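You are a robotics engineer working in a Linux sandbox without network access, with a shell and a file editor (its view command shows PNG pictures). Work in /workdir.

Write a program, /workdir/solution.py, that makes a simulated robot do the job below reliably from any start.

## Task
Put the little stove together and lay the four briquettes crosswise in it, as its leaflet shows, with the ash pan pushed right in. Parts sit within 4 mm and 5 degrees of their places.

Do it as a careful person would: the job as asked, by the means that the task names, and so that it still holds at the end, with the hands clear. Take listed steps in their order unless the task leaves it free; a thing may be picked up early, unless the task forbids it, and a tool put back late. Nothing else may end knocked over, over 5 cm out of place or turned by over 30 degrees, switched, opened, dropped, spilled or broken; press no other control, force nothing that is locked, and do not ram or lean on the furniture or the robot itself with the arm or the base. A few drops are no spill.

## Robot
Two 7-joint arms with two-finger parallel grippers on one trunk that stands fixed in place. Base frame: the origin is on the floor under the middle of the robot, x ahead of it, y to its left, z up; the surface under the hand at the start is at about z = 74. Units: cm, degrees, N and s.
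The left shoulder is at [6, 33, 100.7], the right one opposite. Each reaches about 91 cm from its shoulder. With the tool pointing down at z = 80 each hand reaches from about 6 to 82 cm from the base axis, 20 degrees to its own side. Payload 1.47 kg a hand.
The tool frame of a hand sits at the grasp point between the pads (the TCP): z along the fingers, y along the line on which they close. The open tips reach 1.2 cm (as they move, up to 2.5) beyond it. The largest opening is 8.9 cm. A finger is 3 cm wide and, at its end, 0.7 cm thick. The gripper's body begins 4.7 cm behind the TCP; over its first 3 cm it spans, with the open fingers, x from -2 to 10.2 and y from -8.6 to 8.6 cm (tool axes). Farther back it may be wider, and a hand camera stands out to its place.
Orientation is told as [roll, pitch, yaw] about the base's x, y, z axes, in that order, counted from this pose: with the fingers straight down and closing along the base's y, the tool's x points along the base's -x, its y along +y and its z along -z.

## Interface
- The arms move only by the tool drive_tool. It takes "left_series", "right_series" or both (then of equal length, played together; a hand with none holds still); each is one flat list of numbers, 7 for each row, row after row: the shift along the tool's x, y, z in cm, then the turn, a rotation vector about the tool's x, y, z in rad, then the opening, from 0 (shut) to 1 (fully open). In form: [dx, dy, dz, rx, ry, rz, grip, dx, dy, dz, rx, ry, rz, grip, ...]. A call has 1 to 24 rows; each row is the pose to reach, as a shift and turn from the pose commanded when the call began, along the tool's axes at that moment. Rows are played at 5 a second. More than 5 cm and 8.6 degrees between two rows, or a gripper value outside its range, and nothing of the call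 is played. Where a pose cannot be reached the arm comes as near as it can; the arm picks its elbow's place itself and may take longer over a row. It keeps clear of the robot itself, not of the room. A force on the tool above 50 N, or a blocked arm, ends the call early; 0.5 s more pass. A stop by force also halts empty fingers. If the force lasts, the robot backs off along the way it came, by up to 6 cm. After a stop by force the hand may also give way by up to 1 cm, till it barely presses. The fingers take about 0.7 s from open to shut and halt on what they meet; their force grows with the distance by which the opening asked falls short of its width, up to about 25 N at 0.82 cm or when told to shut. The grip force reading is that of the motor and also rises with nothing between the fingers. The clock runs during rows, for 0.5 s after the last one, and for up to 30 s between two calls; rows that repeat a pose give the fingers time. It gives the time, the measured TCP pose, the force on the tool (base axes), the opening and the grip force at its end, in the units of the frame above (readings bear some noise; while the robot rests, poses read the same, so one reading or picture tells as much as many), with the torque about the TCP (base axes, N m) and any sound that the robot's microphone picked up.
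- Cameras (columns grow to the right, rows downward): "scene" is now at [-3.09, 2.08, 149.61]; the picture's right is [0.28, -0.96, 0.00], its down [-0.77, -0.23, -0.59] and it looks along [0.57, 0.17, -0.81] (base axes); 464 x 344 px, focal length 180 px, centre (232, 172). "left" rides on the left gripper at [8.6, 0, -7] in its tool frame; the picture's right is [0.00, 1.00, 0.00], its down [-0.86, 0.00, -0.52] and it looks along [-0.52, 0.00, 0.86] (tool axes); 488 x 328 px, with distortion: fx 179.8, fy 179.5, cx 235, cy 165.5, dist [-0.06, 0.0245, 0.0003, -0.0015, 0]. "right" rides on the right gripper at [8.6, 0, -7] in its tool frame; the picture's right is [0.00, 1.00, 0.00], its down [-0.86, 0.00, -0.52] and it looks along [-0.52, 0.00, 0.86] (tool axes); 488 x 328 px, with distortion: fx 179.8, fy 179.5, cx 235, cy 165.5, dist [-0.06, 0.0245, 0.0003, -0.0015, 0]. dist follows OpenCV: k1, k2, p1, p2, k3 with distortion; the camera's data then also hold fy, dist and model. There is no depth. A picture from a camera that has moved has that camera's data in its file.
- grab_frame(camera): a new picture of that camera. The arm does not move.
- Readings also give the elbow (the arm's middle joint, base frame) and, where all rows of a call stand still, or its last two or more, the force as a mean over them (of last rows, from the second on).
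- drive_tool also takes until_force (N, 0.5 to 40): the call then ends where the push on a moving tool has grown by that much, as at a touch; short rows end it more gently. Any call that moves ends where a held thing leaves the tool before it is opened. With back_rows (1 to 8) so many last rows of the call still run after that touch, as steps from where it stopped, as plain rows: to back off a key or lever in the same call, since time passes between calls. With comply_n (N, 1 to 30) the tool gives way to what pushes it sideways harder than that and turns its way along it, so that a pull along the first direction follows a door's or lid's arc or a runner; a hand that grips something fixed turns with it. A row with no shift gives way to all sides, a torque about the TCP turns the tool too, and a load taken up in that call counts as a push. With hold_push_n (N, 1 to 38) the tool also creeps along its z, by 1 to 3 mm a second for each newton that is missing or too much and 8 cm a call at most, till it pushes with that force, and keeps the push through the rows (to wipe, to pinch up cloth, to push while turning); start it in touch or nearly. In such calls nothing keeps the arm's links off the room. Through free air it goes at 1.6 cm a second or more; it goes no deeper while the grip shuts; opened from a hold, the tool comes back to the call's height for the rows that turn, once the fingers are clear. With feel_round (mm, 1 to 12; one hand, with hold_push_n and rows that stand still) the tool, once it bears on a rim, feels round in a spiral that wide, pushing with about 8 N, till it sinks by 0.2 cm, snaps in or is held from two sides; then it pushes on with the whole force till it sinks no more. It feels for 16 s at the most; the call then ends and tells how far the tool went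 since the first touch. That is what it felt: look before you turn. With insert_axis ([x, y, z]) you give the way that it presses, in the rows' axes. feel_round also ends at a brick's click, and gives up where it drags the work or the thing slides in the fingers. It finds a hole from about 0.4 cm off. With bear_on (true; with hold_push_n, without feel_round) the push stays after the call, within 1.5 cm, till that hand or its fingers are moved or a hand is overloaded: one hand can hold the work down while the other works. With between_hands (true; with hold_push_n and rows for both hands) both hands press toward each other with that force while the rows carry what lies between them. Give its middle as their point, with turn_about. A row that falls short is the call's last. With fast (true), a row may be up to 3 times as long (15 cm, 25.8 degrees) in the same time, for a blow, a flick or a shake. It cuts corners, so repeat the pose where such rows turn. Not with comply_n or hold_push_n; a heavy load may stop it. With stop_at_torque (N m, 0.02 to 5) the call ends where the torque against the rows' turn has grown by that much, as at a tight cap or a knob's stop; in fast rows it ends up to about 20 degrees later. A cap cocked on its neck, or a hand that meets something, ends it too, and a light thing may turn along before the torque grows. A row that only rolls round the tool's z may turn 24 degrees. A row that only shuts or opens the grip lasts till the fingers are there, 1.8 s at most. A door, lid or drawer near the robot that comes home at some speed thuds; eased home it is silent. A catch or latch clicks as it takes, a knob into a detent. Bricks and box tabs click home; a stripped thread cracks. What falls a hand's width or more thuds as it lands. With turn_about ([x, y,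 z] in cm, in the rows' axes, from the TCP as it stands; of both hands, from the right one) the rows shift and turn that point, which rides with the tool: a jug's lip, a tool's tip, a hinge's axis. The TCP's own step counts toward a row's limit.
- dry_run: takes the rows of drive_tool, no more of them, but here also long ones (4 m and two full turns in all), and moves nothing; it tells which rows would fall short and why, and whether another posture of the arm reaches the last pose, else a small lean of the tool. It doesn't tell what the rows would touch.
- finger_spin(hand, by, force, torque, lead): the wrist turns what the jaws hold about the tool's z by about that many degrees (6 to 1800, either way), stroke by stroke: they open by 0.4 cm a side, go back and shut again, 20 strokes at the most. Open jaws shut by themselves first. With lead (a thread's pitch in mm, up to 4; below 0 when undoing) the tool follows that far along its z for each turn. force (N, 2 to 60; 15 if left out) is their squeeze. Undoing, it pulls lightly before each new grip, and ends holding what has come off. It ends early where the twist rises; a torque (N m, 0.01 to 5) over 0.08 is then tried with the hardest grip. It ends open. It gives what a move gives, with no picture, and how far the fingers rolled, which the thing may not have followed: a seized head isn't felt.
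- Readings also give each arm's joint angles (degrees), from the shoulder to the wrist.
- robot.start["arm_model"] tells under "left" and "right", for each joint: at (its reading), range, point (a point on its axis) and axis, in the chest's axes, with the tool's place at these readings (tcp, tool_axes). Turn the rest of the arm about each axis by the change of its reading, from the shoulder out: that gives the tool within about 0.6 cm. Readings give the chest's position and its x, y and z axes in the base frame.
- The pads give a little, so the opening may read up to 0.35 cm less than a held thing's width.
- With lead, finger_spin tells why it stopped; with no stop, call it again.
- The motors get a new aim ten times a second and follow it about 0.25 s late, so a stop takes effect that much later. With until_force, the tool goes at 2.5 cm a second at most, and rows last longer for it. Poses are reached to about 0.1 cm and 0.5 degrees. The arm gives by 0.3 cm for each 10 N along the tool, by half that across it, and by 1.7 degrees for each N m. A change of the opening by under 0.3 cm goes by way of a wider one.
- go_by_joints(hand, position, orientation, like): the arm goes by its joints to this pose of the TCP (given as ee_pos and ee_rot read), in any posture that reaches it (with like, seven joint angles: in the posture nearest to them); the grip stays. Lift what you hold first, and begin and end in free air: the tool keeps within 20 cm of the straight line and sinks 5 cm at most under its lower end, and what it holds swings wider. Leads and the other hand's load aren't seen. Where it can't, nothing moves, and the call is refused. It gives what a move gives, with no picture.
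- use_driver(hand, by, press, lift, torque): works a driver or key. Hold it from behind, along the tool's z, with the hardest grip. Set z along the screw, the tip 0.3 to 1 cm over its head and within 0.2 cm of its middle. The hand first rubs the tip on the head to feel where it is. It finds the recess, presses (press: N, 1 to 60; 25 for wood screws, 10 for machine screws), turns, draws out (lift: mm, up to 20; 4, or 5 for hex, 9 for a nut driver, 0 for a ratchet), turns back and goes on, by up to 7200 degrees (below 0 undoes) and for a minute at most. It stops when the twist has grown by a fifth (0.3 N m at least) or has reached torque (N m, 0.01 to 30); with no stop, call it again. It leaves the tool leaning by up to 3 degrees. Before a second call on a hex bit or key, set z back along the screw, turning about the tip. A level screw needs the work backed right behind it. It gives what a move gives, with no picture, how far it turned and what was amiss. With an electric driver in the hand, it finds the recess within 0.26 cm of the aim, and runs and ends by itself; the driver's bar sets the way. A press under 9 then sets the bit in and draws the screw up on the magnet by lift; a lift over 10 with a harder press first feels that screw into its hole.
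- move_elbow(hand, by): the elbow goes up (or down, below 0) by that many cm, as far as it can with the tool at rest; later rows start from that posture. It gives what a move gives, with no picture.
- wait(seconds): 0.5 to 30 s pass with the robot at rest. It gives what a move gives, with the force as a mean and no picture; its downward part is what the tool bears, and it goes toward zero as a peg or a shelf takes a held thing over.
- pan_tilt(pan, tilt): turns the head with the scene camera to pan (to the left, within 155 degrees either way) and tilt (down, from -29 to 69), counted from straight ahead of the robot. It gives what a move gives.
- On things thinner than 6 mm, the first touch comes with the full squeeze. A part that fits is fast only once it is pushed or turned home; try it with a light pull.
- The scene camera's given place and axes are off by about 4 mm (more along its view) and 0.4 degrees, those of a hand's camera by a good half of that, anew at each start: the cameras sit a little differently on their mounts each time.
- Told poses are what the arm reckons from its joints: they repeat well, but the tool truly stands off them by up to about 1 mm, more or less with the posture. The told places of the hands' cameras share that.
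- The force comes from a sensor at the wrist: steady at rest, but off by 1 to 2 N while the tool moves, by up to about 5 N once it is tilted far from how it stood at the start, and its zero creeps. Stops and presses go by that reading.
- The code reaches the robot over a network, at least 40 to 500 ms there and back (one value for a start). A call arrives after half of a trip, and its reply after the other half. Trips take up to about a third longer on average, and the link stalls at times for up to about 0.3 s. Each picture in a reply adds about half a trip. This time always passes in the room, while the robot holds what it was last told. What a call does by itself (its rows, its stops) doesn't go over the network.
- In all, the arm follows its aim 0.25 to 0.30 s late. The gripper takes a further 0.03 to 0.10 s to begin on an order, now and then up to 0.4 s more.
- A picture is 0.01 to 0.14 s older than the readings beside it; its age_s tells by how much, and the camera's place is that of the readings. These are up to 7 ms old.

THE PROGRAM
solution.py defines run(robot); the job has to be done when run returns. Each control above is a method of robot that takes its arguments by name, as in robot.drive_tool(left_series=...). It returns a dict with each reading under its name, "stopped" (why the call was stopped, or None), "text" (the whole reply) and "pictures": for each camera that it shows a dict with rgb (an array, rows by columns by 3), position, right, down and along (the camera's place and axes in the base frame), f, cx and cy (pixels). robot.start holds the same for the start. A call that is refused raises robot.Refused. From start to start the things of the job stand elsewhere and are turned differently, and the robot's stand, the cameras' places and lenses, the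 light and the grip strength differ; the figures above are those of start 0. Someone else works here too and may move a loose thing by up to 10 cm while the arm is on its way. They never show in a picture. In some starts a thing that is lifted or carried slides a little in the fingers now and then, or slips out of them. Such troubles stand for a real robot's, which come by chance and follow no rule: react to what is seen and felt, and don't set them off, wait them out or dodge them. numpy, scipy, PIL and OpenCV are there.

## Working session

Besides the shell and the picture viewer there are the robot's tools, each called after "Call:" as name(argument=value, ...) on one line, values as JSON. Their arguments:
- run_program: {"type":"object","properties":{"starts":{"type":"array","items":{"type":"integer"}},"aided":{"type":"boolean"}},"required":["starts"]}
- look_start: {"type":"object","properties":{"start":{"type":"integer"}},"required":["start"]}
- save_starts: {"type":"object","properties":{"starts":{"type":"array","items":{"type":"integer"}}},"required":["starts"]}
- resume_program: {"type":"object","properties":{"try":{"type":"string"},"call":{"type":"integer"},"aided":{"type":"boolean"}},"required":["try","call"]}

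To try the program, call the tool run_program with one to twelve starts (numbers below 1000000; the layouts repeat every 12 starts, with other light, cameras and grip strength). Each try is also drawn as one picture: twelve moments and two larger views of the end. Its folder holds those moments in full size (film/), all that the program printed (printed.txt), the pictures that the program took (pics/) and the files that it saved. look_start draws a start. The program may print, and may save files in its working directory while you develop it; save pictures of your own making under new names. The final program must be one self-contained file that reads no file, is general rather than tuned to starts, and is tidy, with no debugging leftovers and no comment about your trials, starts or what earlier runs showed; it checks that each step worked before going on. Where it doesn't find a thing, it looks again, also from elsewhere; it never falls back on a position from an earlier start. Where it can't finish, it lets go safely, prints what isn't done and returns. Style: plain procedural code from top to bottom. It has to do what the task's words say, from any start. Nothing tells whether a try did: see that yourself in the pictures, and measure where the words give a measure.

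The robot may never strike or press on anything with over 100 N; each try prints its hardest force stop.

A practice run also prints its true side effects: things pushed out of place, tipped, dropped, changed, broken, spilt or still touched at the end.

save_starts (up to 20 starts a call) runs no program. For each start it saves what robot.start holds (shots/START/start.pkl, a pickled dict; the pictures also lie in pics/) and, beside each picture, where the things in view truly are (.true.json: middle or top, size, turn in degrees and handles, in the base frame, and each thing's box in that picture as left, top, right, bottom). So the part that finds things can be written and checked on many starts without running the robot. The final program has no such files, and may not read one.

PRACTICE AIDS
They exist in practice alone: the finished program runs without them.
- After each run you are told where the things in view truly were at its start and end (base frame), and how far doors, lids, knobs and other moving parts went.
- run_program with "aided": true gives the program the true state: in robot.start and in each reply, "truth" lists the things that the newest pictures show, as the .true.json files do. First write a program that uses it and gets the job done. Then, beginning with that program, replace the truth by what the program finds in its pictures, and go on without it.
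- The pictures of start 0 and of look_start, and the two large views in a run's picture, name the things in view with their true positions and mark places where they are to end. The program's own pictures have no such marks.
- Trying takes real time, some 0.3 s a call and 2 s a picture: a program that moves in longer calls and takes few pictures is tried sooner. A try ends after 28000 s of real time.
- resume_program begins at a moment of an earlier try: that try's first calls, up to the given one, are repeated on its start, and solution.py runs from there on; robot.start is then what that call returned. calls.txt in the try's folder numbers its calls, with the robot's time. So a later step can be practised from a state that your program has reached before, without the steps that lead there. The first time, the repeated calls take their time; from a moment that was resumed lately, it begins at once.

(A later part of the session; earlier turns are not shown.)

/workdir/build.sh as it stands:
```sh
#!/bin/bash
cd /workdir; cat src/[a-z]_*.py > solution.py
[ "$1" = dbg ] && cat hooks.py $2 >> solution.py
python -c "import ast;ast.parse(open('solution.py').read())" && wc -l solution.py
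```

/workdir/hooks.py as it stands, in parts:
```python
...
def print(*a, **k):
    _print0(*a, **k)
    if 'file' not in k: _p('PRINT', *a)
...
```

Call:
run_program(starts=[43,44,45,46,47,48,49,50,51,52,53,54])

```text
start 43: the program ran to its end; ended at 691 s after 366 calls; force stops 0; side effects: none; picture: runs/020_start43/film.png
truly, at the start (base frame, cm): stove frame middle [49.3, -1.3, 81.5], turned -178.0 degrees; ash pan middle [54.7, 17.0, 75.8], turned -90.0 degrees; grate middle [52.1, 35.9, 74.8], turned 144.0 degrees; test briquette middle [73.6, -9.2, 75.7], turned 84.0 degrees; test briquette middle [72.0, -20.1, 75.7], turned -180.0 degrees; test briquette middle [72.0, -25.9, 75.7], turned 0.0 degrees; test briquette middle [72.0, -31.7, 75.7], turned -180.0 degrees; narrow clay tile middle [66.9, 29.5, 79.0], turned -90.0 degrees; narrow clay tile middle [70.3, 29.5, 79.0], turned -90.0 degrees; wide clay tile middle [73.7, 29.5, 79.0], turned -90.0 degrees; wide clay tile middle [77.1, 29.5, 79.0], turned -90.0 degrees; pot rest middle [46.1, -30.7, 75.0], turned 114.0 degrees; pot rest middle [59.6, -23.0, 75.0], turned -180.0 degrees; ejector disc middle [50.5, -41.5, 74.8], turned -90.0 degrees; press pipe middle [58.5, -40.5, 77.7], turned -90.0 degrees; ejector disc middle [50.0, -49.5, 74.8], turned -90.0 degrees
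truly, at the end (base frame, cm): stove frame middle [49.3, -1.3, 81.5], turned -178.0 degrees; ash pan middle [49.2, 0.7, 76.3], turned -178.0 degrees; grate middle [49.5, -3.2, 79.2], turned -178.0 degrees; test briquette middle [49.5, -5.7, 80.7], turned -178.0 degrees; test briquette middle [49.3, -0.4, 80.7], turned -177.0 degrees; test briquette middle [52.2, -3.2, 84.2], turned 93.0 degrees; test briquette middle [46.6, -3.2, 84.2], turned -88.0 degrees; narrow clay tile middle [41.9, -3.4, 83.2], turned -88.0 degrees; narrow clay tile middle [57.0, -2.9, 83.2], turned -88.0 degrees; wide clay tile middle [49.6, -9.9, 83.2], turned 2.0 degrees; wide clay tile middle [49.2, 3.6, 83.2], turned 2.0 degrees; pot rest middle [55.1, -2.9, 88.6], turned 2.0 degrees; pot rest middle [43.7, -3.3, 88.6], turned -178.0 degrees; wrapped briquette middle [42.0, 63.7, 75.9], turned 4.0 degrees; ejector disc middle [50.0, -49.5, 74.8], turned -90.0 degrees; wrapped briquette middle [42.0, 71.1, 75.9], turned 2.0 degrees
Looking again, as the left hand was stopped: stopped in row 4 (left hand): the force on the tool changed by as much as was asked; the commanded pose now lies on the row's line, as far along as the tool got.
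The stove is together.

start 44: the program ran to its end; ended at 1170 s after 509 calls; force stops 0; side effects: none; picture: runs/020_start44/film.png
truly, at the start (base frame, cm): stove frame middle [50.8, -11.9, 81.5], turned -15.0 degrees; ash pan middle [54.7, 7.0, 75.8], turned -90.0 degrees; grate middle [53.8, 28.0, 74.8], turned 145.0 degrees; test briquette middle [72.0, -24.3, 75.7], turned 0.0 degrees; test briquette middle [72.0, -30.1, 75.7], turned -180.0 degrees; test briquette middle [72.0, -35.9, 75.7], turned 0.0 degrees; test briquette middle [72.0, -41.7, 75.7], turned -180.0 degrees; narrow clay tile middle [66.9, 19.5, 79.0], turned -90.0 degrees; narrow clay tile middle [70.3, 19.5, 79.0], turned -90.0 degrees; wide clay tile middle [73.7, 19.5, 79.0], turned -90.0 degrees; wide clay tile middle [77.1, 19.5, 79.0], turned -90.0 degrees; pot rest middle [71.4, -9.2, 75.0], turned -176.0 degrees; pot rest middle [59.6, -33.0, 75.0], turned -180.0 degrees; wrapped briquette middle [42.0, 53.7, 75.9], turned 4.0 degrees; wrapped briquette middle [42.0, 61.1, 75.9], turned 2.0 degrees; address label middle [59.5, 65.5, 81.5], turned -90.0 degrees
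truly, at the end (base frame, cm): stove frame middle [48.6, -8.5, 81.5], turned -16.0 degrees; ash pan middle [48.1, -10.4, 76.3], turned -16.0 degrees; grate middle [49.2, -6.9, 79.2], turned 164.0 degrees; test briquette middle [49.8, -4.5, 80.7], turned -16.0 degrees; test briquette middle [51.6, -7.7, 84.2], turned -105.0 degrees; test briquette middle [48.5, -9.5, 80.7], turned -17.0 degrees; test briquette middle [46.4, -6.2, 84.2], turned -106.0 degrees; narrow clay tile middle [56.4, -8.9, 83.2], turned -106.0 degrees; narrow clay tile middle [41.7, -4.8, 83.2], turned -106.0 degrees; wide clay tile middle [51.0, -0.3, 83.2], turned -16.0 degrees; wide clay tile middle [47.2, -13.5, 83.2], turned -16.0 degrees; pot rest middle [43.6, -5.2, 88.6], turned 164.0 degrees; pot rest middle [54.6, -8.3, 88.6], turned -16.0 degrees; wrapped briquette middle [42.0, 53.7, 75.9], turned 4.0 degrees; wrapped briquette middle [42.0, 61.1, 75.9], turned 2.0 degrees; ejector disc middle [50.0, -59.5, 74.8], turned -90.0 degrees
Looking again, as the fingers missed the grate.
Looking again, as the wide tile slipped out of the fingers.
Looking again, as the fingers met something on their way to the wide tile.
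Looking again, as the pot rest slipped out of the fingers.
The stove is together.

start 45: the program ran to its end; ended at 885 s after 443 calls; force stops 0; side effects: none; picture: runs/020_start45/film.png
truly, at the start (base frame, cm): stove frame middle [66.4, 8.2, 81.5], turned -89.0 degrees; ash pan middle [55.8, 30.7, 75.8], turned -90.0 degrees; grate middle [55.6, 49.5, 74.8], turned -53.0 degrees; test briquette middle [72.0, -4.3, 75.7], turned 0.0 degrees; test briquette middle [58.8, -5.0, 75.7], turned 168.0 degrees; test briquette middle [74.3, -15.0, 75.7], turned 7.0 degrees; test briquette middle [67.0, -21.7, 75.7], turned -176.0 degrees; narrow clay tile middle [68.4, 39.8, 79.0], turned -91.0 degrees; narrow clay tile middle [71.8, 39.8, 79.0], turned -91.0 degrees; wide clay tile middle [75.2, 39.7, 79.0], turned -91.0 degrees; wide clay tile middle [78.6, 39.7, 79.0], turned -91.0 degrees; pot rest middle [41.0, 2.7, 75.0], turned -28.0 degrees; pot rest middle [51.2, -14.8, 75.0], turned -98.0 degrees; press pipe middle [58.5, -30.5, 77.7], turned -90.0 degrees; ejector disc middle [50.5, -31.5, 74.8], turned -90.0 degrees; press pipe middle [66.5, -30.0, 77.7], turned -90.0 degrees
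truly, at the end (base frame, cm): stove frame middle [38.9, 22.3, 81.5], turned -41.0 degrees; ash pan middle [37.7, 20.7, 76.3], turned -41.0 degrees; grate middle [40.1, 23.6, 79.2], turned -41.0 degrees; test briquette middle [42.0, 21.8, 84.2], turned 49.0 degrees; test briquette middle [41.8, 25.5, 80.7], turned 139.0 degrees; test briquette middle [38.0, 25.3, 84.2], turned 49.0 degrees; test briquette middle [38.3, 21.6, 80.7], turned -41.0 degrees; narrow clay tile middle [45.8, 18.6, 83.2], turned 49.0 degrees; narrow clay tile middle [34.3, 28.7, 83.2], turned 49.0 degrees; wide clay tile middle [44.6, 28.7, 83.2], turned 139.0 degrees; wide clay tile middle [35.7, 18.5, 83.2], turned 139.0 degrees; pot rest middle [44.4, 19.8, 88.6], turned -41.0 degrees; pot rest middle [35.7, 27.3, 88.6], turned 139.0 degrees; guide plate middle [51.3, -59.0, 75.7], turned -90.0 degrees; plate rest middle [51.3, -59.0, 74.6], turned -90.0 degrees; wrapped briquette middle [42.0, 73.7, 75.9], turned 4.0 degrees
The stove is together.

start 46: the program ran to its end; ended at 667 s after 357 calls; force stops 0; side effects: none; picture: runs/020_start46/film.png
truly, at the start (base frame, cm): stove frame middle [66.1, 9.2, 81.5], turned -98.0 degrees; ash pan middle [54.2, 28.5, 75.8], turned -83.0 degrees; grate middle [55.4, 46.2, 74.8], turned 140.0 degrees; test briquette middle [75.8, -4.4, 75.7], turned 3.0 degrees; test briquette middle [73.5, -10.1, 75.7], turned 177.0 degrees; test briquette middle [74.0, -17.0, 75.7], turned -17.0 degrees; test briquette middle [74.9, -24.8, 75.7], turned 178.0 degrees; narrow clay tile middle [67.3, 39.3, 79.0], turned -90.0 degrees; narrow clay tile middle [70.7, 39.3, 79.0], turned -90.0 degrees; wide clay tile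 middle [74.1, 39.3, 79.0], turned -90.0 degrees; wide clay tile middle [77.5, 39.3, 79.0], turned -90.0 degrees; pot rest middle [55.2, -13.2, 75.0], turned 57.0 degrees; pot rest middle [38.9, -12.3, 75.0], turned -12.0 degrees; wrapped briquette middle [42.0, 73.7, 75.9], turned 4.0 degrees; ejector disc middle [50.5, -31.5, 74.8], turned -90.0 degrees; press pipe middle [58.5, -30.5, 77.7], turned -90.0 degrees
truly, at the end (base frame, cm): stove frame middle [53.9, 9.9, 81.5], turned -50.0 degrees; ash pan middle [52.4, 8.6, 76.3], turned -50.0 degrees; grate middle [55.3, 11.0, 79.2], turned 130.0 degrees; test briquette middle [53.4, 13.1, 84.2], turned 40.0 degrees; test briquette middle [53.0, 9.4, 80.7], turned 130.0 degrees; test briquette middle [57.3, 12.7, 80.7], turned -50.0 degrees; test briquette middle [56.9, 8.9, 84.2], turned -140.0 degrees; narrow clay tile middle [60.1, 5.2, 83.2], turned 40.0 degrees; narrow clay tile middle [50.3, 16.8, 83.2], turned 40.0 degrees; wide clay tile middle [60.4, 15.5, 83.2], turned -50.0 degrees; wide clay tile middle [50.1, 6.6, 83.2], turned 130.0 degrees; pot rest middle [51.5, 15.4, 88.6], turned 130.0 degrees; pot rest middle [58.9, 6.7, 88.6], turned -50.0 degrees; guide plate middle [51.3, -59.0, 75.7], turned -90.0 degrees; plate rest middle [51.3, -59.0, 74.6], turned -90.0 degrees; wrapped briquette middle [42.0, 73.7, 75.9], turned 4.0 degrees
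The stove is together.

start 47: the program ran to its end; ended at 969 s after 441 calls; force stops 0; side effects: none; picture: runs/020_start47/film.png
truly, at the start (base frame, cm): stove frame middle [67.4, 18.4, 81.5], turned -170.0 degrees; ash pan middle [47.1, 22.8, 75.8], turned 164.0 degrees; grate middle [52.9, 40.4, 74.8], turned -4.0 degrees; test briquette middle [72.5, -1.9, 75.7], turned 8.0 degrees; test briquette middle [71.2, -10.0, 75.7], turned 171.0 degrees; test briquette middle [72.3, -16.1, 75.7], turned 1.0 degrees; test briquette middle [69.7, -23.2, 75.7], turned 169.0 degrees; narrow clay tile middle [66.2, 38.3, 79.0], turned -89.0 degrees; narrow clay tile middle [69.6, 38.4, 79.0], turned -89.0 degrees; wide clay tile middle [73.0, 38.5, 79.0], turned -89.0 degrees; wide clay tile middle [76.4, 38.6, 79.0], turned -89.0 degrees; pot rest middle [41.0, 1.6, 75.0], turned 148.0 degrees; pot rest middle [56.1, -15.9, 75.0], turned 2.0 degrees; press pipe middle [58.5, -30.5, 77.7], turned -90.0 degrees; ejector disc middle [50.5, -31.5, 74.8], turned -90.0 degrees; wrapped briquette middle [42.0, 73.7, 75.9], turned 4.0 degrees
truly, at the end (base frame, cm): stove frame middle [57.4, 5.9, 81.5], turned -63.0 degrees; ash pan middle [55.7, 5.1, 76.3], turned -63.0 degrees; grate middle [59.0, 6.6, 79.2], turned -64.0 degrees; test briquette middle [57.8, 9.1, 84.2], turned 26.0 degrees; test briquette middle [61.4, 8.0, 80.7], turned -63.0 degrees; test briquette middle [60.4, 4.1, 84.2], turned 22.0 degrees; test briquette middle [56.6, 5.6, 80.7], turned -63.0 degrees; narrow clay tile middle [62.5, -0.1, 83.2], turned 27.0 degrees; narrow clay tile middle [55.6, 13.5, 83.2], turned 27.0 degrees; wide clay tile middle [65.1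, 9.9, 83.2], turned -63.0 degrees; wide clay tile middle [52.9, 3.6, 83.2], turned -63.0 degrees; pot rest middle [56.4, 11.8, 88.6], turned 117.0 degrees; pot rest middle [61.5, 1.7, 88.6], turned -63.0 degrees; guide plate middle [51.3, -59.0, 75.7], turned -90.0 degrees; plate rest middle [51.3, -59.0, 74.6], turned -90.0 degrees; wrapped briquette middle [42.0, 73.7, 75.9], turned 4.0 degrees
The stove is together.

start 48: the program ran to its end; ended at 732 s after 359 calls; force stops 0; side effects: none; picture: runs/020_start48/film.png
truly, at the start (base frame, cm): stove frame middle [67.8, -1.0, 81.5], turned -95.0 degrees; ash pan middle [43.0, 5.4, 75.8], turned -88.0 degrees; grate middle [53.6, 32.6, 74.8], turned 162.0 degrees; test briquette middle [74.2, -14.2, 75.7], turned 6.0 degrees; test briquette middle [72.5, -20.2, 75.7], turned -176.0 degrees; test briquette middle [72.0, -25.9, 75.7], turned 0.0 degrees; test briquette middle [74.7, -32.4, 75.7], turned -170.0 degrees; narrow clay tile middle [66.9, 29.5, 79.0], turned -90.0 degrees; narrow clay tile middle [70.3, 29.5, 79.0], turned -90.0 degrees; wide clay tile middle [73.7, 29.5, 79.0], turned -90.0 degrees; wide clay tile middle [77.1, 29.5, 79.0], turned -90.0 degrees; pot rest middle [41.2, -17.4, 75.0], turned -117.0 degrees; pot rest middle [61.8, -23.7, 75.0], turned -176.0 degrees; ejector disc middle [50.5, -41.5, 74.8], turned -90.0 degrees; press pipe middle [58.5, -40.5, 77.7], turned -90.0 degrees; ejector disc middle [50.0, -49.5, 74.8], turned -90.0 degrees
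truly, at the end (base frame, cm): stove frame middle [56.9, 4.7, 81.5], turned -72.0 degrees; ash pan middle [55.0, 4.0, 76.3], turned -72.0 degrees; grate middle [58.5, 5.2, 79.2], turned 108.0 degrees; test briquette middle [59.3, 2.7, 84.2], turned 18.0 degrees; test briquette middle [56.0, 4.4, 80.7], turned 108.0 degrees; test briquette middle [61.0, 6.2, 80.7], turned 108.0 degrees; test briquette middle [57.7, 7.7, 84.2], turned -161.0 degrees; narrow clay tile middle [60.9, -2.0, 83.2], turned 18.0 degrees; narrow clay tile middle [56.2, 12.5, 83.2], turned 18.0 degrees; wide clay tile middle [65.0, 7.3, 83.2], turned -71.0 degrees; wide clay tile middle [52.0, 3.1, 83.2], turned -71.0 degrees; pot rest middle [56.8, 10.7, 88.6], turned 108.0 degrees; pot rest middle [60.3, -0.2, 88.6], turned -72.0 degrees; wrapped briquette middle [42.0, 63.7, 75.9], turned 4.0 degrees; ejector disc middle [50.0, -49.5, 74.8], turned -90.0 degrees; wrapped briquette middle [42.0, 71.1, 75.9], turned 2.0 degrees
The stove is together.

start 49: the program ran to its end; ended at 697 s after 362 calls; force stops 0; side effects: none; picture: runs/020_start49/film.png
truly, at the start (base frame, cm): stove frame middle [63.5, 8.4, 81.5], turned -87.0 degrees; ash pan middle [41.7, 25.3, 75.8], turned -79.0 degrees; grate middle [46.4, 46.9, 74.8], turned -16.0 degrees; test briquette middle [72.8, -4.6, 75.7], turned -3.0 degrees; test briquette middle [71.6, -10.3, 75.7], turned -179.0 degrees; test briquette middle [72.1, -16.2, 75.7], turned -5.0 degrees; test briquette middle [74.6, -22.7, 75.7], turned -171.0 degrees; narrow clay tile middle [65.6, 36.0, 79.0], turned -77.0 degrees; narrow clay tile middle [68.9, 36.8, 79.0], turned -77.0 degrees; wide clay tile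 middle [72.2, 37.6, 79.0], turned -77.0 degrees; wide clay tile middle [75.5, 38.4, 79.0], turned -77.0 degrees; pot rest middle [47.1, -11.4, 75.0], turned 22.0 degrees; pot rest middle [60.1, -14.1, 75.0], turned -167.0 degrees; press pipe middle [58.5, -30.5, 77.7], turned -90.0 degrees; ejector disc middle [50.5, -31.5, 74.8], turned -90.0 degrees; press pipe middle [66.5, -30.0, 77.7], turned -90.0 degrees
truly, at the end (base frame, cm): stove frame middle [50.2, 11.8, 81.5], turned -57.0 degrees; ash pan middle [48.6, 10.6, 76.3], turned -57.0 degrees; grate middle [51.8, 12.7, 79.2], turned -57.0 degrees; test briquette middle [54.0, 14.2, 80.7], turned -57.0 degrees; test briquette middle [53.0, 10.4, 84.2], turned -147.0 degrees; test briquette middle [49.5, 11.2, 80.7], turned -58.0 degrees; test briquette middle [50.2, 15.0, 84.2], turned -147.0 degrees; narrow clay tile middle [55.8, 6.3, 83.2], turned 33.0 degrees; narrow clay tile middle [47.6, 19.1, 83.2], turned 33.0 degrees; wide clay tile middle [57.4, 16.5, 83.2], turned -57.0 degrees; wide clay tile middle [46.0, 9.0, 83.2], turned -57.0 degrees; pot rest middle [48.6, 17.5, 88.6], turned 123.0 degrees; pot rest middle [54.8, 8.0, 88.6], turned -57.0 degrees; guide plate middle [51.3, -59.0, 75.7], turned -90.0 degrees; plate rest middle [51.3, -59.0, 74.6], turned -90.0 degrees; wrapped briquette middle [42.0, 73.7, 75.9], turned 4.0 degrees
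The stove is together.

start 50: the program ran to its end; ended at 788 s after 351 calls; force stops 0; side effects: none; picture: runs/020_start50/film.png
truly, at the start (base frame, cm): stove frame middle [65.8, 10.5, 81.5], turned -91.0 degrees; ash pan middle [42.8, 14.8, 75.8], turned -89.0 degrees; grate middle [32.1, 32.0, 74.8], turned -167.0 degrees; test briquette middle [71.9, -3.6, 75.7], turned -2.0 degrees; test briquette middle [73.3, -9.4, 75.7], turned 179.0 degrees; test briquette middle [73.0, -15.3, 75.7], turned 3.0 degrees; test briquette middle [70.8, -24.4, 75.7], turned -178.0 degrees; narrow clay tile middle [60.3, 37.3, 79.0], turned -108.0 degrees; narrow clay tile middle [63.5, 36.3, 79.0], turned -108.0 degrees; wide clay tile middle [66.8, 35.3, 79.0], turned -108.0 degrees; wide clay tile middle [70.0, 34.3, 79.0], turned -108.0 degrees; pot rest middle [33.8, -1.0, 75.0], turned 52.0 degrees; pot rest middle [58.1, -9.3, 75.0], turned 150.0 degrees; wrapped briquette middle [42.0, 73.7, 75.9], turned 4.0 degrees; press pipe middle [58.5, -30.5, 77.7], turned -90.0 degrees; ejector disc middle [50.5, -31.5, 74.8], turned -90.0 degrees
truly, at the end (base frame, cm): stove frame middle [53.0, 11.2, 81.5], turned -47.0 degrees; ash pan middle [51.7, 9.8, 76.3], turned -47.0 degrees; grate middle [54.4, 12.3, 79.2], turned 133.0 degrees; test briquette middle [56.4, 14.2, 80.7], turned -46.0 degrees; test briquette middle [52.5, 14.4, 84.2], turned -137.0 degrees; test briquette middle [56.3, 10.5, 84.2], turned 43.0 degrees; test briquette middle [52.4, 10.6, 80.7], turned -47.0 degrees; narrow clay tile middle [59.5, 6.8, 83.2], turned -137.0 degrees; narrow clay tile middle [49.1, 18.1, 83.2], turned -137.0 degrees; wide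 clay tile middle [59.3, 17.0, 83.2], turned 133.0 degrees; wide clay tile middle [49.4, 7.7, 83.2], turned 133.0 degrees; pot rest middle [58.2, 8.3, 88.6], turned -47.0 degrees; pot rest middle [50.4, 16.6, 88.6], turned 133.0 degrees; guide plate middle [51.3, -59.0, 75.7], turned -90.0 degrees; plate rest middle [51.3, -59.0, 74.6], turned -90.0 degrees; wrapped briquette middle [42.0, 73.7, 75.9], turned 4.0 degrees
The stove is together.

start 51: the program ran to its end; ended at 758 s after 372 calls; force stops 0; side effects: none; picture: runs/020_start51/film.png
truly, at the start (base frame, cm): stove frame middle [66.2, 2.8, 81.5], turned -89.0 degrees; ash pan middle [39.3, 14.8, 75.8], turned -48.0 degrees; grate middle [50.9, 39.8, 74.8], turned 165.0 degrees; test briquette middle [72.0, -9.3, 75.7], turned 0.0 degrees; test briquette middle [72.9, -14.9, 75.7], turned 175.0 degrees; test briquette middle [75.6, -20.7, 75.7], turned 2.0 degrees; test briquette middle [71.4, -27.6, 75.7], turned -170.0 degrees; narrow clay tile middle [64.7, 25.3, 79.0], turned -67.0 degrees; narrow clay tile middle [67.8, 26.7, 79.0], turned -67.0 degrees; wide clay tile middle [70.9, 28.0, 79.0], turned -67.0 degrees; wide clay tile middle [74.1, 29.4, 79.0], turned -67.0 degrees; pot rest middle [42.6, -8.4, 75.0], turned 93.0 degrees; pot rest middle [58.2, -16.8, 75.0], turned -161.0 degrees; wrapped briquette middle [42.0, 68.7, 75.9], turned 4.0 degrees; address label middle [59.5, 80.5, 81.5], turned -90.0 degrees; wrapped briquette middle [42.0, 76.1, 75.9], turned 2.0 degrees
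truly, at the end (base frame, cm): stove frame middle [49.3, 9.4, 81.5], turned -56.0 degrees; ash pan middle [47.7, 8.3, 76.3], turned -56.0 degrees; grate middle [50.8, 10.4, 79.2], turned 124.0 degrees; test briquette middle [48.5, 9.1, 80.7], turned 124.0 degrees; test briquette middle [52.3, 8.3, 84.2], turned -146.0 degrees; test briquette middle [49.3, 12.7, 84.2], turned 34.0 degrees; test briquette middle [53.0, 11.9, 80.7], turned 124.0 degrees; narrow clay tile middle [55.0, 4.1, 83.2], turned 34.0 degrees; narrow clay tile middle [46.5, 16.8, 83.2], turned 34.0 degrees; wide clay tile middle [56.4, 14.2, 83.2], turned -56.0 degrees; wide clay tile middle [45.1, 6.6, 83.2], turned -56.0 degrees; pot rest middle [47.6, 15.1, 88.6], turned 124.0 degrees; pot rest middle [54.0, 5.7, 88.6], turned -56.0 degrees; wrapped briquette middle [42.0, 68.7, 75.9], turned 4.0 degrees; guide plate middle [51.3, -64.0, 75.7], turned -90.0 degrees; ejector disc middle [50.0, -44.5, 74.8], turned -90.0 degrees
The stove is together.

start 52: the program ran to its end; ended at 780 s after 391 calls; force stops 0; side effects: none; picture: runs/020_start52/film.png
truly, at the start (base frame, cm): stove frame middle [66.5, -1.3, 81.5], turned -96.0 degrees; ash pan middle [43.6, 17.7, 75.8], turned 141.0 degrees; grate middle [53.1, 39.4, 74.8], turned 7.0 degrees; test briquette middle [72.0, -14.3, 75.7], turned 0.0 degrees; test briquette middle [72.2, -20.3, 75.7], turned 176.0 degrees; test briquette middle [74.1, -26.0, 75.7], turned 3.0 degrees; test briquette middle [70.9, -33.6, 75.7], turned -173.0 degrees; narrow clay tile middle [66.2, 30.2, 79.0], turned -91.0 degrees; narrow clay tile middle [69.6, 30.1, 79.0], turned -91.0 degrees; wide clay tile middle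 [73.0, 30.0, 79.0], turned -91.0 degrees; wide clay tile middle [76.4, 29.9, 79.0], turned -91.0 degrees; pot rest middle [37.0, -15.4, 75.0], turned 104.0 degrees; pot rest middle [53.6, -22.2, 75.0], turned 172.0 degrees; address label middle [59.5, 75.5, 81.5], turned -90.0 degrees; wrapped briquette middle [42.0, 63.7, 75.9], turned 4.0 degrees; wrapped briquette middle [42.0, 71.1, 75.9], turned 2.0 degrees
truly, at the end (base frame, cm): stove frame middle [58.2, 3.2, 81.5], turned -75.0 degrees; ash pan middle [56.3, 2.6, 76.3], turned -75.0 degrees; grate middle [59.9, 3.6, 79.2], turned -75.0 degrees; test briquette middle [57.3, 3.1, 80.7], turned 106.0 degrees; test briquette middle [60.5, 1.1, 84.2], turned -165.0 degrees; test briquette middle [59.3, 6.3, 84.2], turned 15.0 degrees; test briquette middle [62.4, 4.3, 80.7], turned -75.0 degrees; narrow clay tile middle [61.8, -3.7, 83.2], turned 15.0 degrees; narrow clay tile middle [57.9, 11.1, 83.2], turned 15.0 degrees; wide clay tile middle [66.5, 5.5, 83.2], turned -75.0 degrees; wide clay tile middle [53.4, 1.9, 83.2], turned -75.0 degrees; pot rest middle [58.4, 9.2, 88.6], turned 105.0 degrees; pot rest middle [61.4, -1.8, 88.6], turned -75.0 degrees; wrapped briquette middle [42.0, 63.7, 75.9], turned 4.0 degrees; ejector disc middle [50.0, -49.5, 74.8], turned -90.0 degrees; wrapped briquette middle [42.0, 71.1, 75.9], turned 2.0 degrees
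Looking again, as the pan is not where it was.
The stove is together.

start 53: the program ran to its end; ended at 858 s after 435 calls; force stops 1, the hardest at 50 N; side effects: none; picture: runs/020_start53/film.png
truly, at the start (base frame, cm): stove frame middle [67.5, -1.2, 81.5], turned -93.0 degrees; ash pan middle [45.8, 14.1, 75.8], turned -99.0 degrees; grate middle [43.6, 34.2, 74.8], turned -155.0 degrees; test briquette middle [73.6, -14.7, 75.7], turned 3.0 degrees; test briquette middle [70.2, -20.2, 75.7], turned -178.0 degrees; test briquette middle [72.0, -25.9, 75.7], turned 0.0 degrees; test briquette middle [59.7, -29.6, 75.7], turned -169.0 degrees; narrow clay tile middle [66.9, 29.5, 79.0], turned -90.0 degrees; narrow clay tile middle [70.3, 29.5, 79.0], turned -90.0 degrees; wide clay tile middle [73.7, 29.5, 79.0], turned -90.0 degrees; wide clay tile middle [77.1, 29.5, 79.0], turned -90.0 degrees; pot rest middle [43.4, -2.8, 75.0], turned -66.0 degrees; pot rest middle [48.8, -25.8, 75.0], turned -8.0 degrees; wrapped briquette middle [42.0, 63.7, 75.9], turned 4.0 degrees; wrapped briquette middle [42.0, 71.1, 75.9], turned 2.0 degrees; firelighter box middle [58.0, 63.5, 75.5], turned -2.0 degrees
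truly, at the end (base frame, cm): stove frame middle [45.5, 15.3, 81.5], turned -66.0 degrees; ash pan middle [43.7, 14.5, 76.3], turned -66.0 degrees; grate middle [47.2, 16.0, 79.2], turned 114.0 degrees; test briquette middle [45.9, 18.5, 84.2], turned 25.0 degrees; test briquette middle [48.1, 13.7, 84.2], turned -156.0 degrees; test briquette middle [44.6, 15.0, 80.7], turned -66.0 degrees; test briquette middle [49.4, 17.0, 80.7], turned -66.0 degrees; narrow clay tile middle [50.1, 9.0, 83.2], turned 24.0 degrees; narrow clay tile middle [44.0, 23.0, 83.2], turned 24.0 degrees; wide clay tile middle [53.2, 18.8, 83.2], turned -66.0 degrees; wide clay tile middle [40.8, 13.1, 83.2], turned -66.0 degrees; pot rest middle [49.5, 10.8, 88.6], turned -66.0 degrees; pot rest middle [44.7, 21.2, 88.6], turned 115.0 degrees; wrapped briquette middle [42.0, 63.7, 75.9], turned 4.0 degrees; wrapped briquette middle [42.0, 71.1, 75.9], turned 2.0 degrees; ejector disc middle [50.0, -49.5, 74.8], turned -90.0 degrees
Looking again, as the pot rest is not where it was.
The stove is together.

start 54: the program ran to its end; ended at 835 s after 389 calls; force stops 0; side effects: none; picture: runs/020_start54/film.png
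truly, at the start (base frame, cm): stove frame middle [65.2, 9.0, 81.5], turned -90.0 degrees; ash pan middle [54.7, 27.0, 75.8], turned -90.0 degrees; grate middle [49.3, 45.7, 74.8], turned 134.0 degrees; test briquette middle [64.8, -3.9, 75.7], turned -11.0 degrees; test briquette middle [73.1, -13.3, 75.7], turned -109.0 degrees; test briquette middle [60.1, -18.7, 75.7], turned -81.0 degrees; test briquette middle [72.0, -21.7, 75.7], turned -180.0 degrees; narrow clay tile middle [66.9, 39.5, 79.0], turned -90.0 degrees; narrow clay tile middle [70.3, 39.5, 79.0], turned -90.0 degrees; wide clay tile middle [73.7, 39.5, 79.0], turned -90.0 degrees; wide clay tile middle [77.1, 39.5, 79.0], turned -90.0 degrees; pot rest middle [48.8, -15.2, 75.0], turned 28.0 degrees; pot rest middle [39.2, 7.0, 75.0], turned -19.0 degrees; ejector disc middle [50.5, -31.5, 74.8], turned -90.0 degrees; press pipe middle [58.5, -30.5, 77.7], turned -90.0 degrees; ejector disc middle [50.0, -39.5, 74.8], turned -90.0 degrees
truly, at the end (base frame, cm): stove frame middle [52.3, 12.6, 81.5], turned -58.0 degrees; ash pan middle [50.7, 11.4, 76.3], turned -58.0 degrees; grate middle [53.8, 13.5, 79.2], turned 122.0 degrees; test briquette middle [56.1, 14.8, 80.7], turned -58.0 degrees; test briquette middle [51.5, 12.2, 80.7], turned -58.0 degrees; test briquette middle [55.4, 11.3, 84.2], turned -148.0 degrees; test briquette middle [52.4, 15.9, 84.2], turned -148.0 degrees; narrow clay tile middle [57.8, 7.1, 83.2], turned 32.0 degrees; narrow clay tile middle [49.7, 20.0, 83.2], turned 32.0 degrees; wide clay tile middle [59.6, 17.2, 83.2], turned -58.0 degrees; wide clay tile middle [48.0, 9.9, 83.2], turned -58.0 degrees; pot rest middle [56.7, 8.7, 88.6], turned -58.0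 degrees; pot rest middle [50.8, 18.4, 88.6], turned 122.0 degrees; guide plate middle [51.3, -59.0, 75.7], turned -90.0 degrees; plate rest middle [51.3, -59.0, 74.6], turned -90.0 degrees; wrapped briquette middle [42.0, 73.7, 75.9], turned 4.0 degrees
The stove is together.
```

```bash
cd /workdir && cp -r src src_020 && cp solution.py solution_020.py && ls runs/020_start43 runs/020_start43/film | head -40; ls runs/020_start43/pics | wc -l; cat runs/020_start43/printed.txt | cut -c1-300; head -5 runs/020_start43/calls.txt | cut -c1-200
```

```text
runs/020_start43:
calls.txt
film
film.png
pics
printed.txt
solution.py

runs/020_start43/film:
00_0s.png
01_27s.png
02_58s.png
03_84s.png
04_131s.png
05_167s.png
06_236s.png
07_303s.png
08_375s.png
09_463s.png
10_576s.png
11_691s.png
238
Looking again, as the left hand was stopped: stopped in row 4 (left hand): the force on the tool changed by as much as was asked; the commanded pose now lies on the row's line, as far along as the tool got.
The stove is together.
1 3.5 s go_by_joints
2 7.0 s go_by_joints
3 11.0 s drive_tool
4 11.1 s grab_frame
5 14.3 s drive_tool
```

```bash
cd /workdir && cat > endchk.py <<'EOF'
# lines: start | frame x y yaw | then pan, grate, 4 briquettes, 2 narrow, 2 wide, 2 rests as x y z yaw
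import sys, numpy as np
def judge(line):
    f=line.split('|'); name=f[0].strip(); fx,fy,fa=map(float,f[1].split())
    P=np.array([list(map(float,p.split())) for p in f[2].split(',')]); assert len(P)==12
    c=(P[:,0]+1j*P[:,1]-fx-1j*fy)
    best=None
    for d in np.linspace(-.5,.5,11):
        q=c*np.exp(-1j*np.radians(fa+d))-1.75j
        kinds=['pan','grate']+['b']*4+['n']*2+['w']*2+['r']*2
        G={'pan':[(-3.7j,76.3,0,360)],'grate':[(0,79.2,0,180)],'b':[(2.68j,80.7,0,180),(-2.68j,80.7,0,180),(2.68,84.2,90,180),(-2.68,84.2,90,180)],
           'n':[(7.62,83.2,90,180),(-7.62,83.2,90,180)],'w':[(6.82j,83.2,0,180),(-6.82j,83.2,0,180)],'r':[(5.72,88.6,0,360),(-5.72,88.6,180,360)]}
        out=[];used=set()
        for k,z,p in zip(kinds,q,P):
            e=[(np.hypot(abs(z-g),p[2]-h),abs((p[3]-fa-d-a+m/2)%m-m/2),i) for i,(g,h,a,m) in enumerate(G[k])]
            e=min(e);used.add((k,e[2]));out.append((k,*e[:2]))
        s=sum(o[1] for o in out[6:])
        if best is None or s<best[0]: best=(s,out,len(used))
    _,out,n=best
    w=max(out,key=lambda o:o[1]);a=max(out,key=lambda o:o[2])
    print(name,'places',n,'worst %s %.2f cm, %s %.1f deg'%(w[0],w[1],a[0],a[2]),'|',' '.join('%s%.2f'%(o[0][0],o[1]) for o in out))
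for l in sys.stdin:
    if l.strip(): judge(l)
EOF
python endchk.py <<'EOF'
43|49.3 -1.3 -178|49.2 0.7 76.3 -178,49.5 -3.2 79.2 -178,49.5 -5.7 80.7 -178,49.3 -0.4 80.7 -177,52.2 -3.2 84.2 93,46.6 -3.2 84.2 -88,41.9 -3.4 83.2 -88,57.0 -2.9 83.2 -88,49.6 -9.9 83.2 2,49.2 3.6 83.2 2,55.1 -2.9 88.6 2,43.7 -3.3 88.6 -178
44|48.6 -8.5 -16|48.1 -10.4 76.3 -16,49.2 -6.9 79.2 164,49.8 -4.5 80.7 -16,51.6 -7.7 84.2 -105,48.5 -9.5 80.7 -17,46.4 -6.2 84.2 -106,56.4 -8.9 83.2 -106,41.7 -4.8 83.2 -106,51.0 -0.3 83.2 -16,47.2 -13.5 83.2 -16,43.6 -5.2 88.6 164,54.6 -8.3 88.6 -16
45|38.9 22.3 -41|37.7 20.7 76.3 -41,40.1 23.6 79.2 -41,42.0 21.8 84.2 49,41.8 25.5 80.7 139,38.0 25.3 84.2 49,38.3 21.6 80.7 -41,45.8 18.6 83.2 49,34.3 28.7 83.2 49,44.6 28.7 83.2 139,35.7 18.5 83.2 139,44.4 19.8 88.6 -41,35.7 27.3 88.6 139
46|53.9 9.9 -50|52.4 8.6 76.3 -50,55.3 11.0 79.2 130,53.4 13.1 84.2 40,53.0 9.4 80.7 130,57.3 12.7 80.7 -50,56.9 8.9 84.2 -140,60.1 5.2 83.2 40,50.3 16.8 83.2 40,60.4 15.5 83.2 -50,50.1 6.6 83.2 130,51.5 15.4 88.6 130,58.9 6.7 88.6 -50
47|57.4 5.9 -63|55.7 5.1 76.3 -63,59.0 6.6 79.2 -64,57.8 9.1 84.2 26,61.4 8.0 80.7 -63,60.4 4.1 84.2 22,56.6 5.6 80.7 -63,62.5 -0.1 83.2 27,55.6 13.5 83.2 27,65.1 9.9 83.2 -63,52.9 3.6 83.2 -63,56.4 11.8 88.6 117,61.5 1.7 88.6 -63
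48|56.9 4.7 -72|55.0 4.0 76.3 -72,58.5 5.2 79.2 108,59.3 2.7 84.2 18,56.0 4.4 80.7 108,61.0 6.2 80.7 108,57.7 7.7 84.2 -161,60.9 -2.0 83.2 18,56.2 12.5 83.2 18,65.0 7.3 83.2 -71,52.0 3.1 83.2 -71,56.8 10.7 88.6 108,60.3 -0.2 88.6 -72
49|50.2 11.8 -57|48.6 10.6 76.3 -57,51.8 12.7 79.2 -57,54.0 14.2 80.7 -57,53.0 10.4 84.2 -147,49.5 11.2 80.7 -58,50.2 15.0 84.2 -147,55.8 6.3 83.2 33,47.6 19.1 83.2 33,57.4 16.5 83.2 -57,46.0 9.0 83.2 -57,48.6 17.5 88.6 123,54.8 8.0 88.6 -57
50|53.0 11.2 -47|51.7 9.8 76.3 -47,54.4 12.3 79.2 133,56.4 14.2 80.7 -46,52.5 14.4 84.2 -137,56.3 10.5 84.2 43,52.4 10.6 80.7 -47,59.5 6.8 83.2 -137,49.1 18.1 83.2 -137,59.3 17.0 83.2 133,49.4 7.7 83.2 133,58.2 8.3 88.6 -47,50.4 16.6 88.6 133
51|49.3 9.4 -56|47.7 8.3 76.3 -56,50.8 10.4 79.2 124,48.5 9.1 80.7 124,52.3 8.3 84.2 -146,49.3 12.7 84.2 34,53.0 11.9 80.7 124,55.0 4.1 83.2 34,46.5 16.8 83.2 34,56.4 14.2 83.2 -56,45.1 6.6 83.2 -56,47.6 15.1 88.6 124,54.0 5.7 88.6 -56
52|58.2 3.2 -75|56.3 2.6 76.3 -75,59.9 3.6 79.2 -75,57.3 3.1 80.7 106,60.5 1.1 84.2 -165,59.3 6.3 84.2 15,62.4 4.3 80.7 -75,61.8 -3.7 83.2 15,57.9 11.1 83.2 15,66.5 5.5 83.2 -75,53.4 1.9 83.2 -75,58.4 9.2 88.6 105,61.4 -1.8 88.6 -75
53|45.5 15.3 -66|43.7 14.5 76.3 -66,47.2 16.0 79.2 114,45.9 18.5 84.2 25,48.1 13.7 84.2 -156,44.6 15.0 80.7 -66,49.4 17.0 80.7 -66,50.1 9.0 83.2 24,44.0 23.0 83.2 24,53.2 18.8 83.2 -66,40.8 13.1 83.2 -66,49.5 10.8 88.6 -66,44.7 21.2 88.6 115
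54|52.3 12.6 -58|50.7 11.4 76.3 -58,53.8 13.5 79.2 122,56.1 14.8 80.7 -58,51.5 12.2 80.7 -58,55.4 11.3 84.2 -148,52.4 15.9 84.2 -148,57.8 7.1 83.2 32,49.7 20.0 83.2 32,59.6 17.2 83.2 -58,48.0 9.9 83.2 -58,56.7 8.7 88.6 -58,50.8 18.4 88.6 122
EOF
```

```text
43 places 12 worst b 0.29 cm, b 1.1 deg | p0.06 g0.21 b0.06 b0.04 b0.29 b0.10 n0.19 n0.11 w0.04 w0.18 r0.05 r0.08
44 places 12 worst b 0.26 cm, b 1.1 deg | p0.04 g0.15 b0.26 b0.16 b0.19 b0.16 n0.01 n0.09 w0.07 w0.12 r0.05 r0.09
45 places 12 worst pan 0.16 cm, grate 0.2 deg | p0.16 g0.05 b0.09 b0.13 b0.09 b0.01 n0.01 n0.07 w0.07 w0.14 r0.07 r0.10
46 places 12 worst b 0.22 cm, pan 0.5 deg | p0.04 g0.08 b0.09 b0.22 b0.08 b0.12 n0.09 n0.04 w0.04 w0.06 r0.02 r0.05
47 places 12 worst b 0.30 cm, b 5.0 deg | p0.09 g0.10 b0.06 b0.10 b0.30 b0.13 n0.08 n0.10 w0.13 w0.02 r0.04 r0.12
48 places 12 worst b 0.18 cm, b 1.1 deg | p0.11 g0.08 b0.09 b0.02 b0.18 b0.10 n0.02 n0.03 w0.06 w0.09 r0.02 r0.02
49 places 12 worst b 0.17 cm, b 1.0 deg | p0.14 g0.14 b0.09 b0.17 b0.12 b0.01 n0.06 n0.09 w0.03 w0.06 r0.07 r0.05
50 places 12 worst b 0.21 cm, b 1.2 deg | p0.15 g0.15 b0.15 b0.06 b0.21 b0.09 n0.04 n0.12 w0.03 w0.13 r0.11 r0.01
51 places 12 worst b 0.22 cm, pan 0.0 deg | p0.02 g0.05 b0.22 b0.15 b0.11 b0.04 n0.04 n0.10 w0.01 w0.04 r0.05 r0.08
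52 places 12 worst b 0.14 cm, b 0.8 deg | p0.09 g0.06 b0.14 b0.10 b0.13 b0.10 n0.09 n0.09 w0.06 w0.10 r0.02 r0.06
53 places 12 worst b 0.18 cm, b 0.7 deg | p0.02 g0.11 b0.10 b0.16 b0.10 b0.18 n0.15 n0.05 w0.11 w0.14 r0.05 r0.05
54 places 12 worst b 0.20 cm, grate 0.1 deg | p0.17 g0.03 b0.16 b0.09 b0.20 b0.11 n0.04 n0.04 w0.06 w0.01 r0.12 r0.06
```

View /workdir/runs/020_start47/film.png

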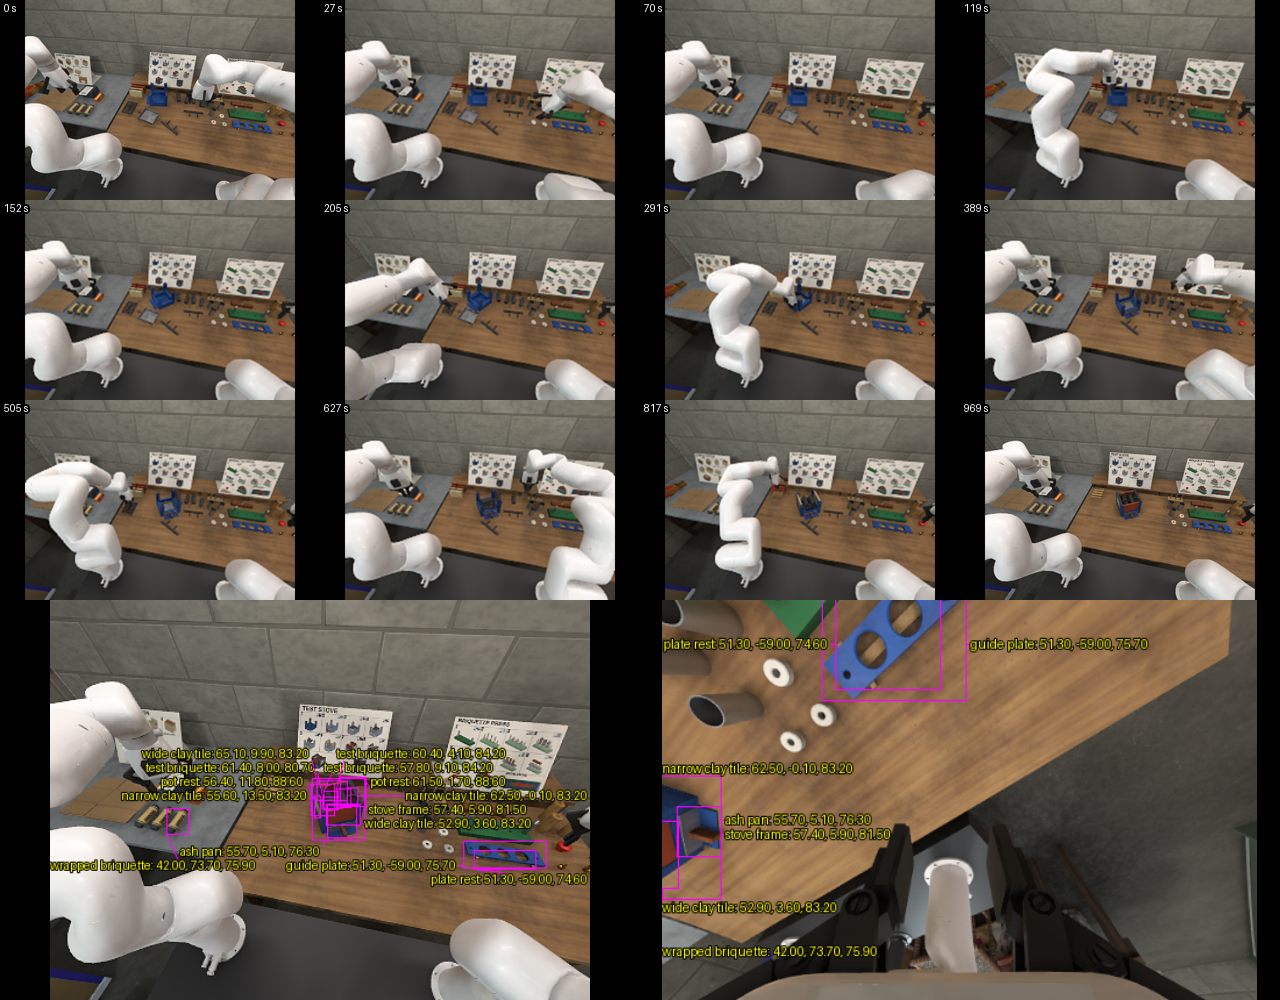

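```bash
cd /workdir
./build.sh dbg
```

```text
1735 solution.py
```

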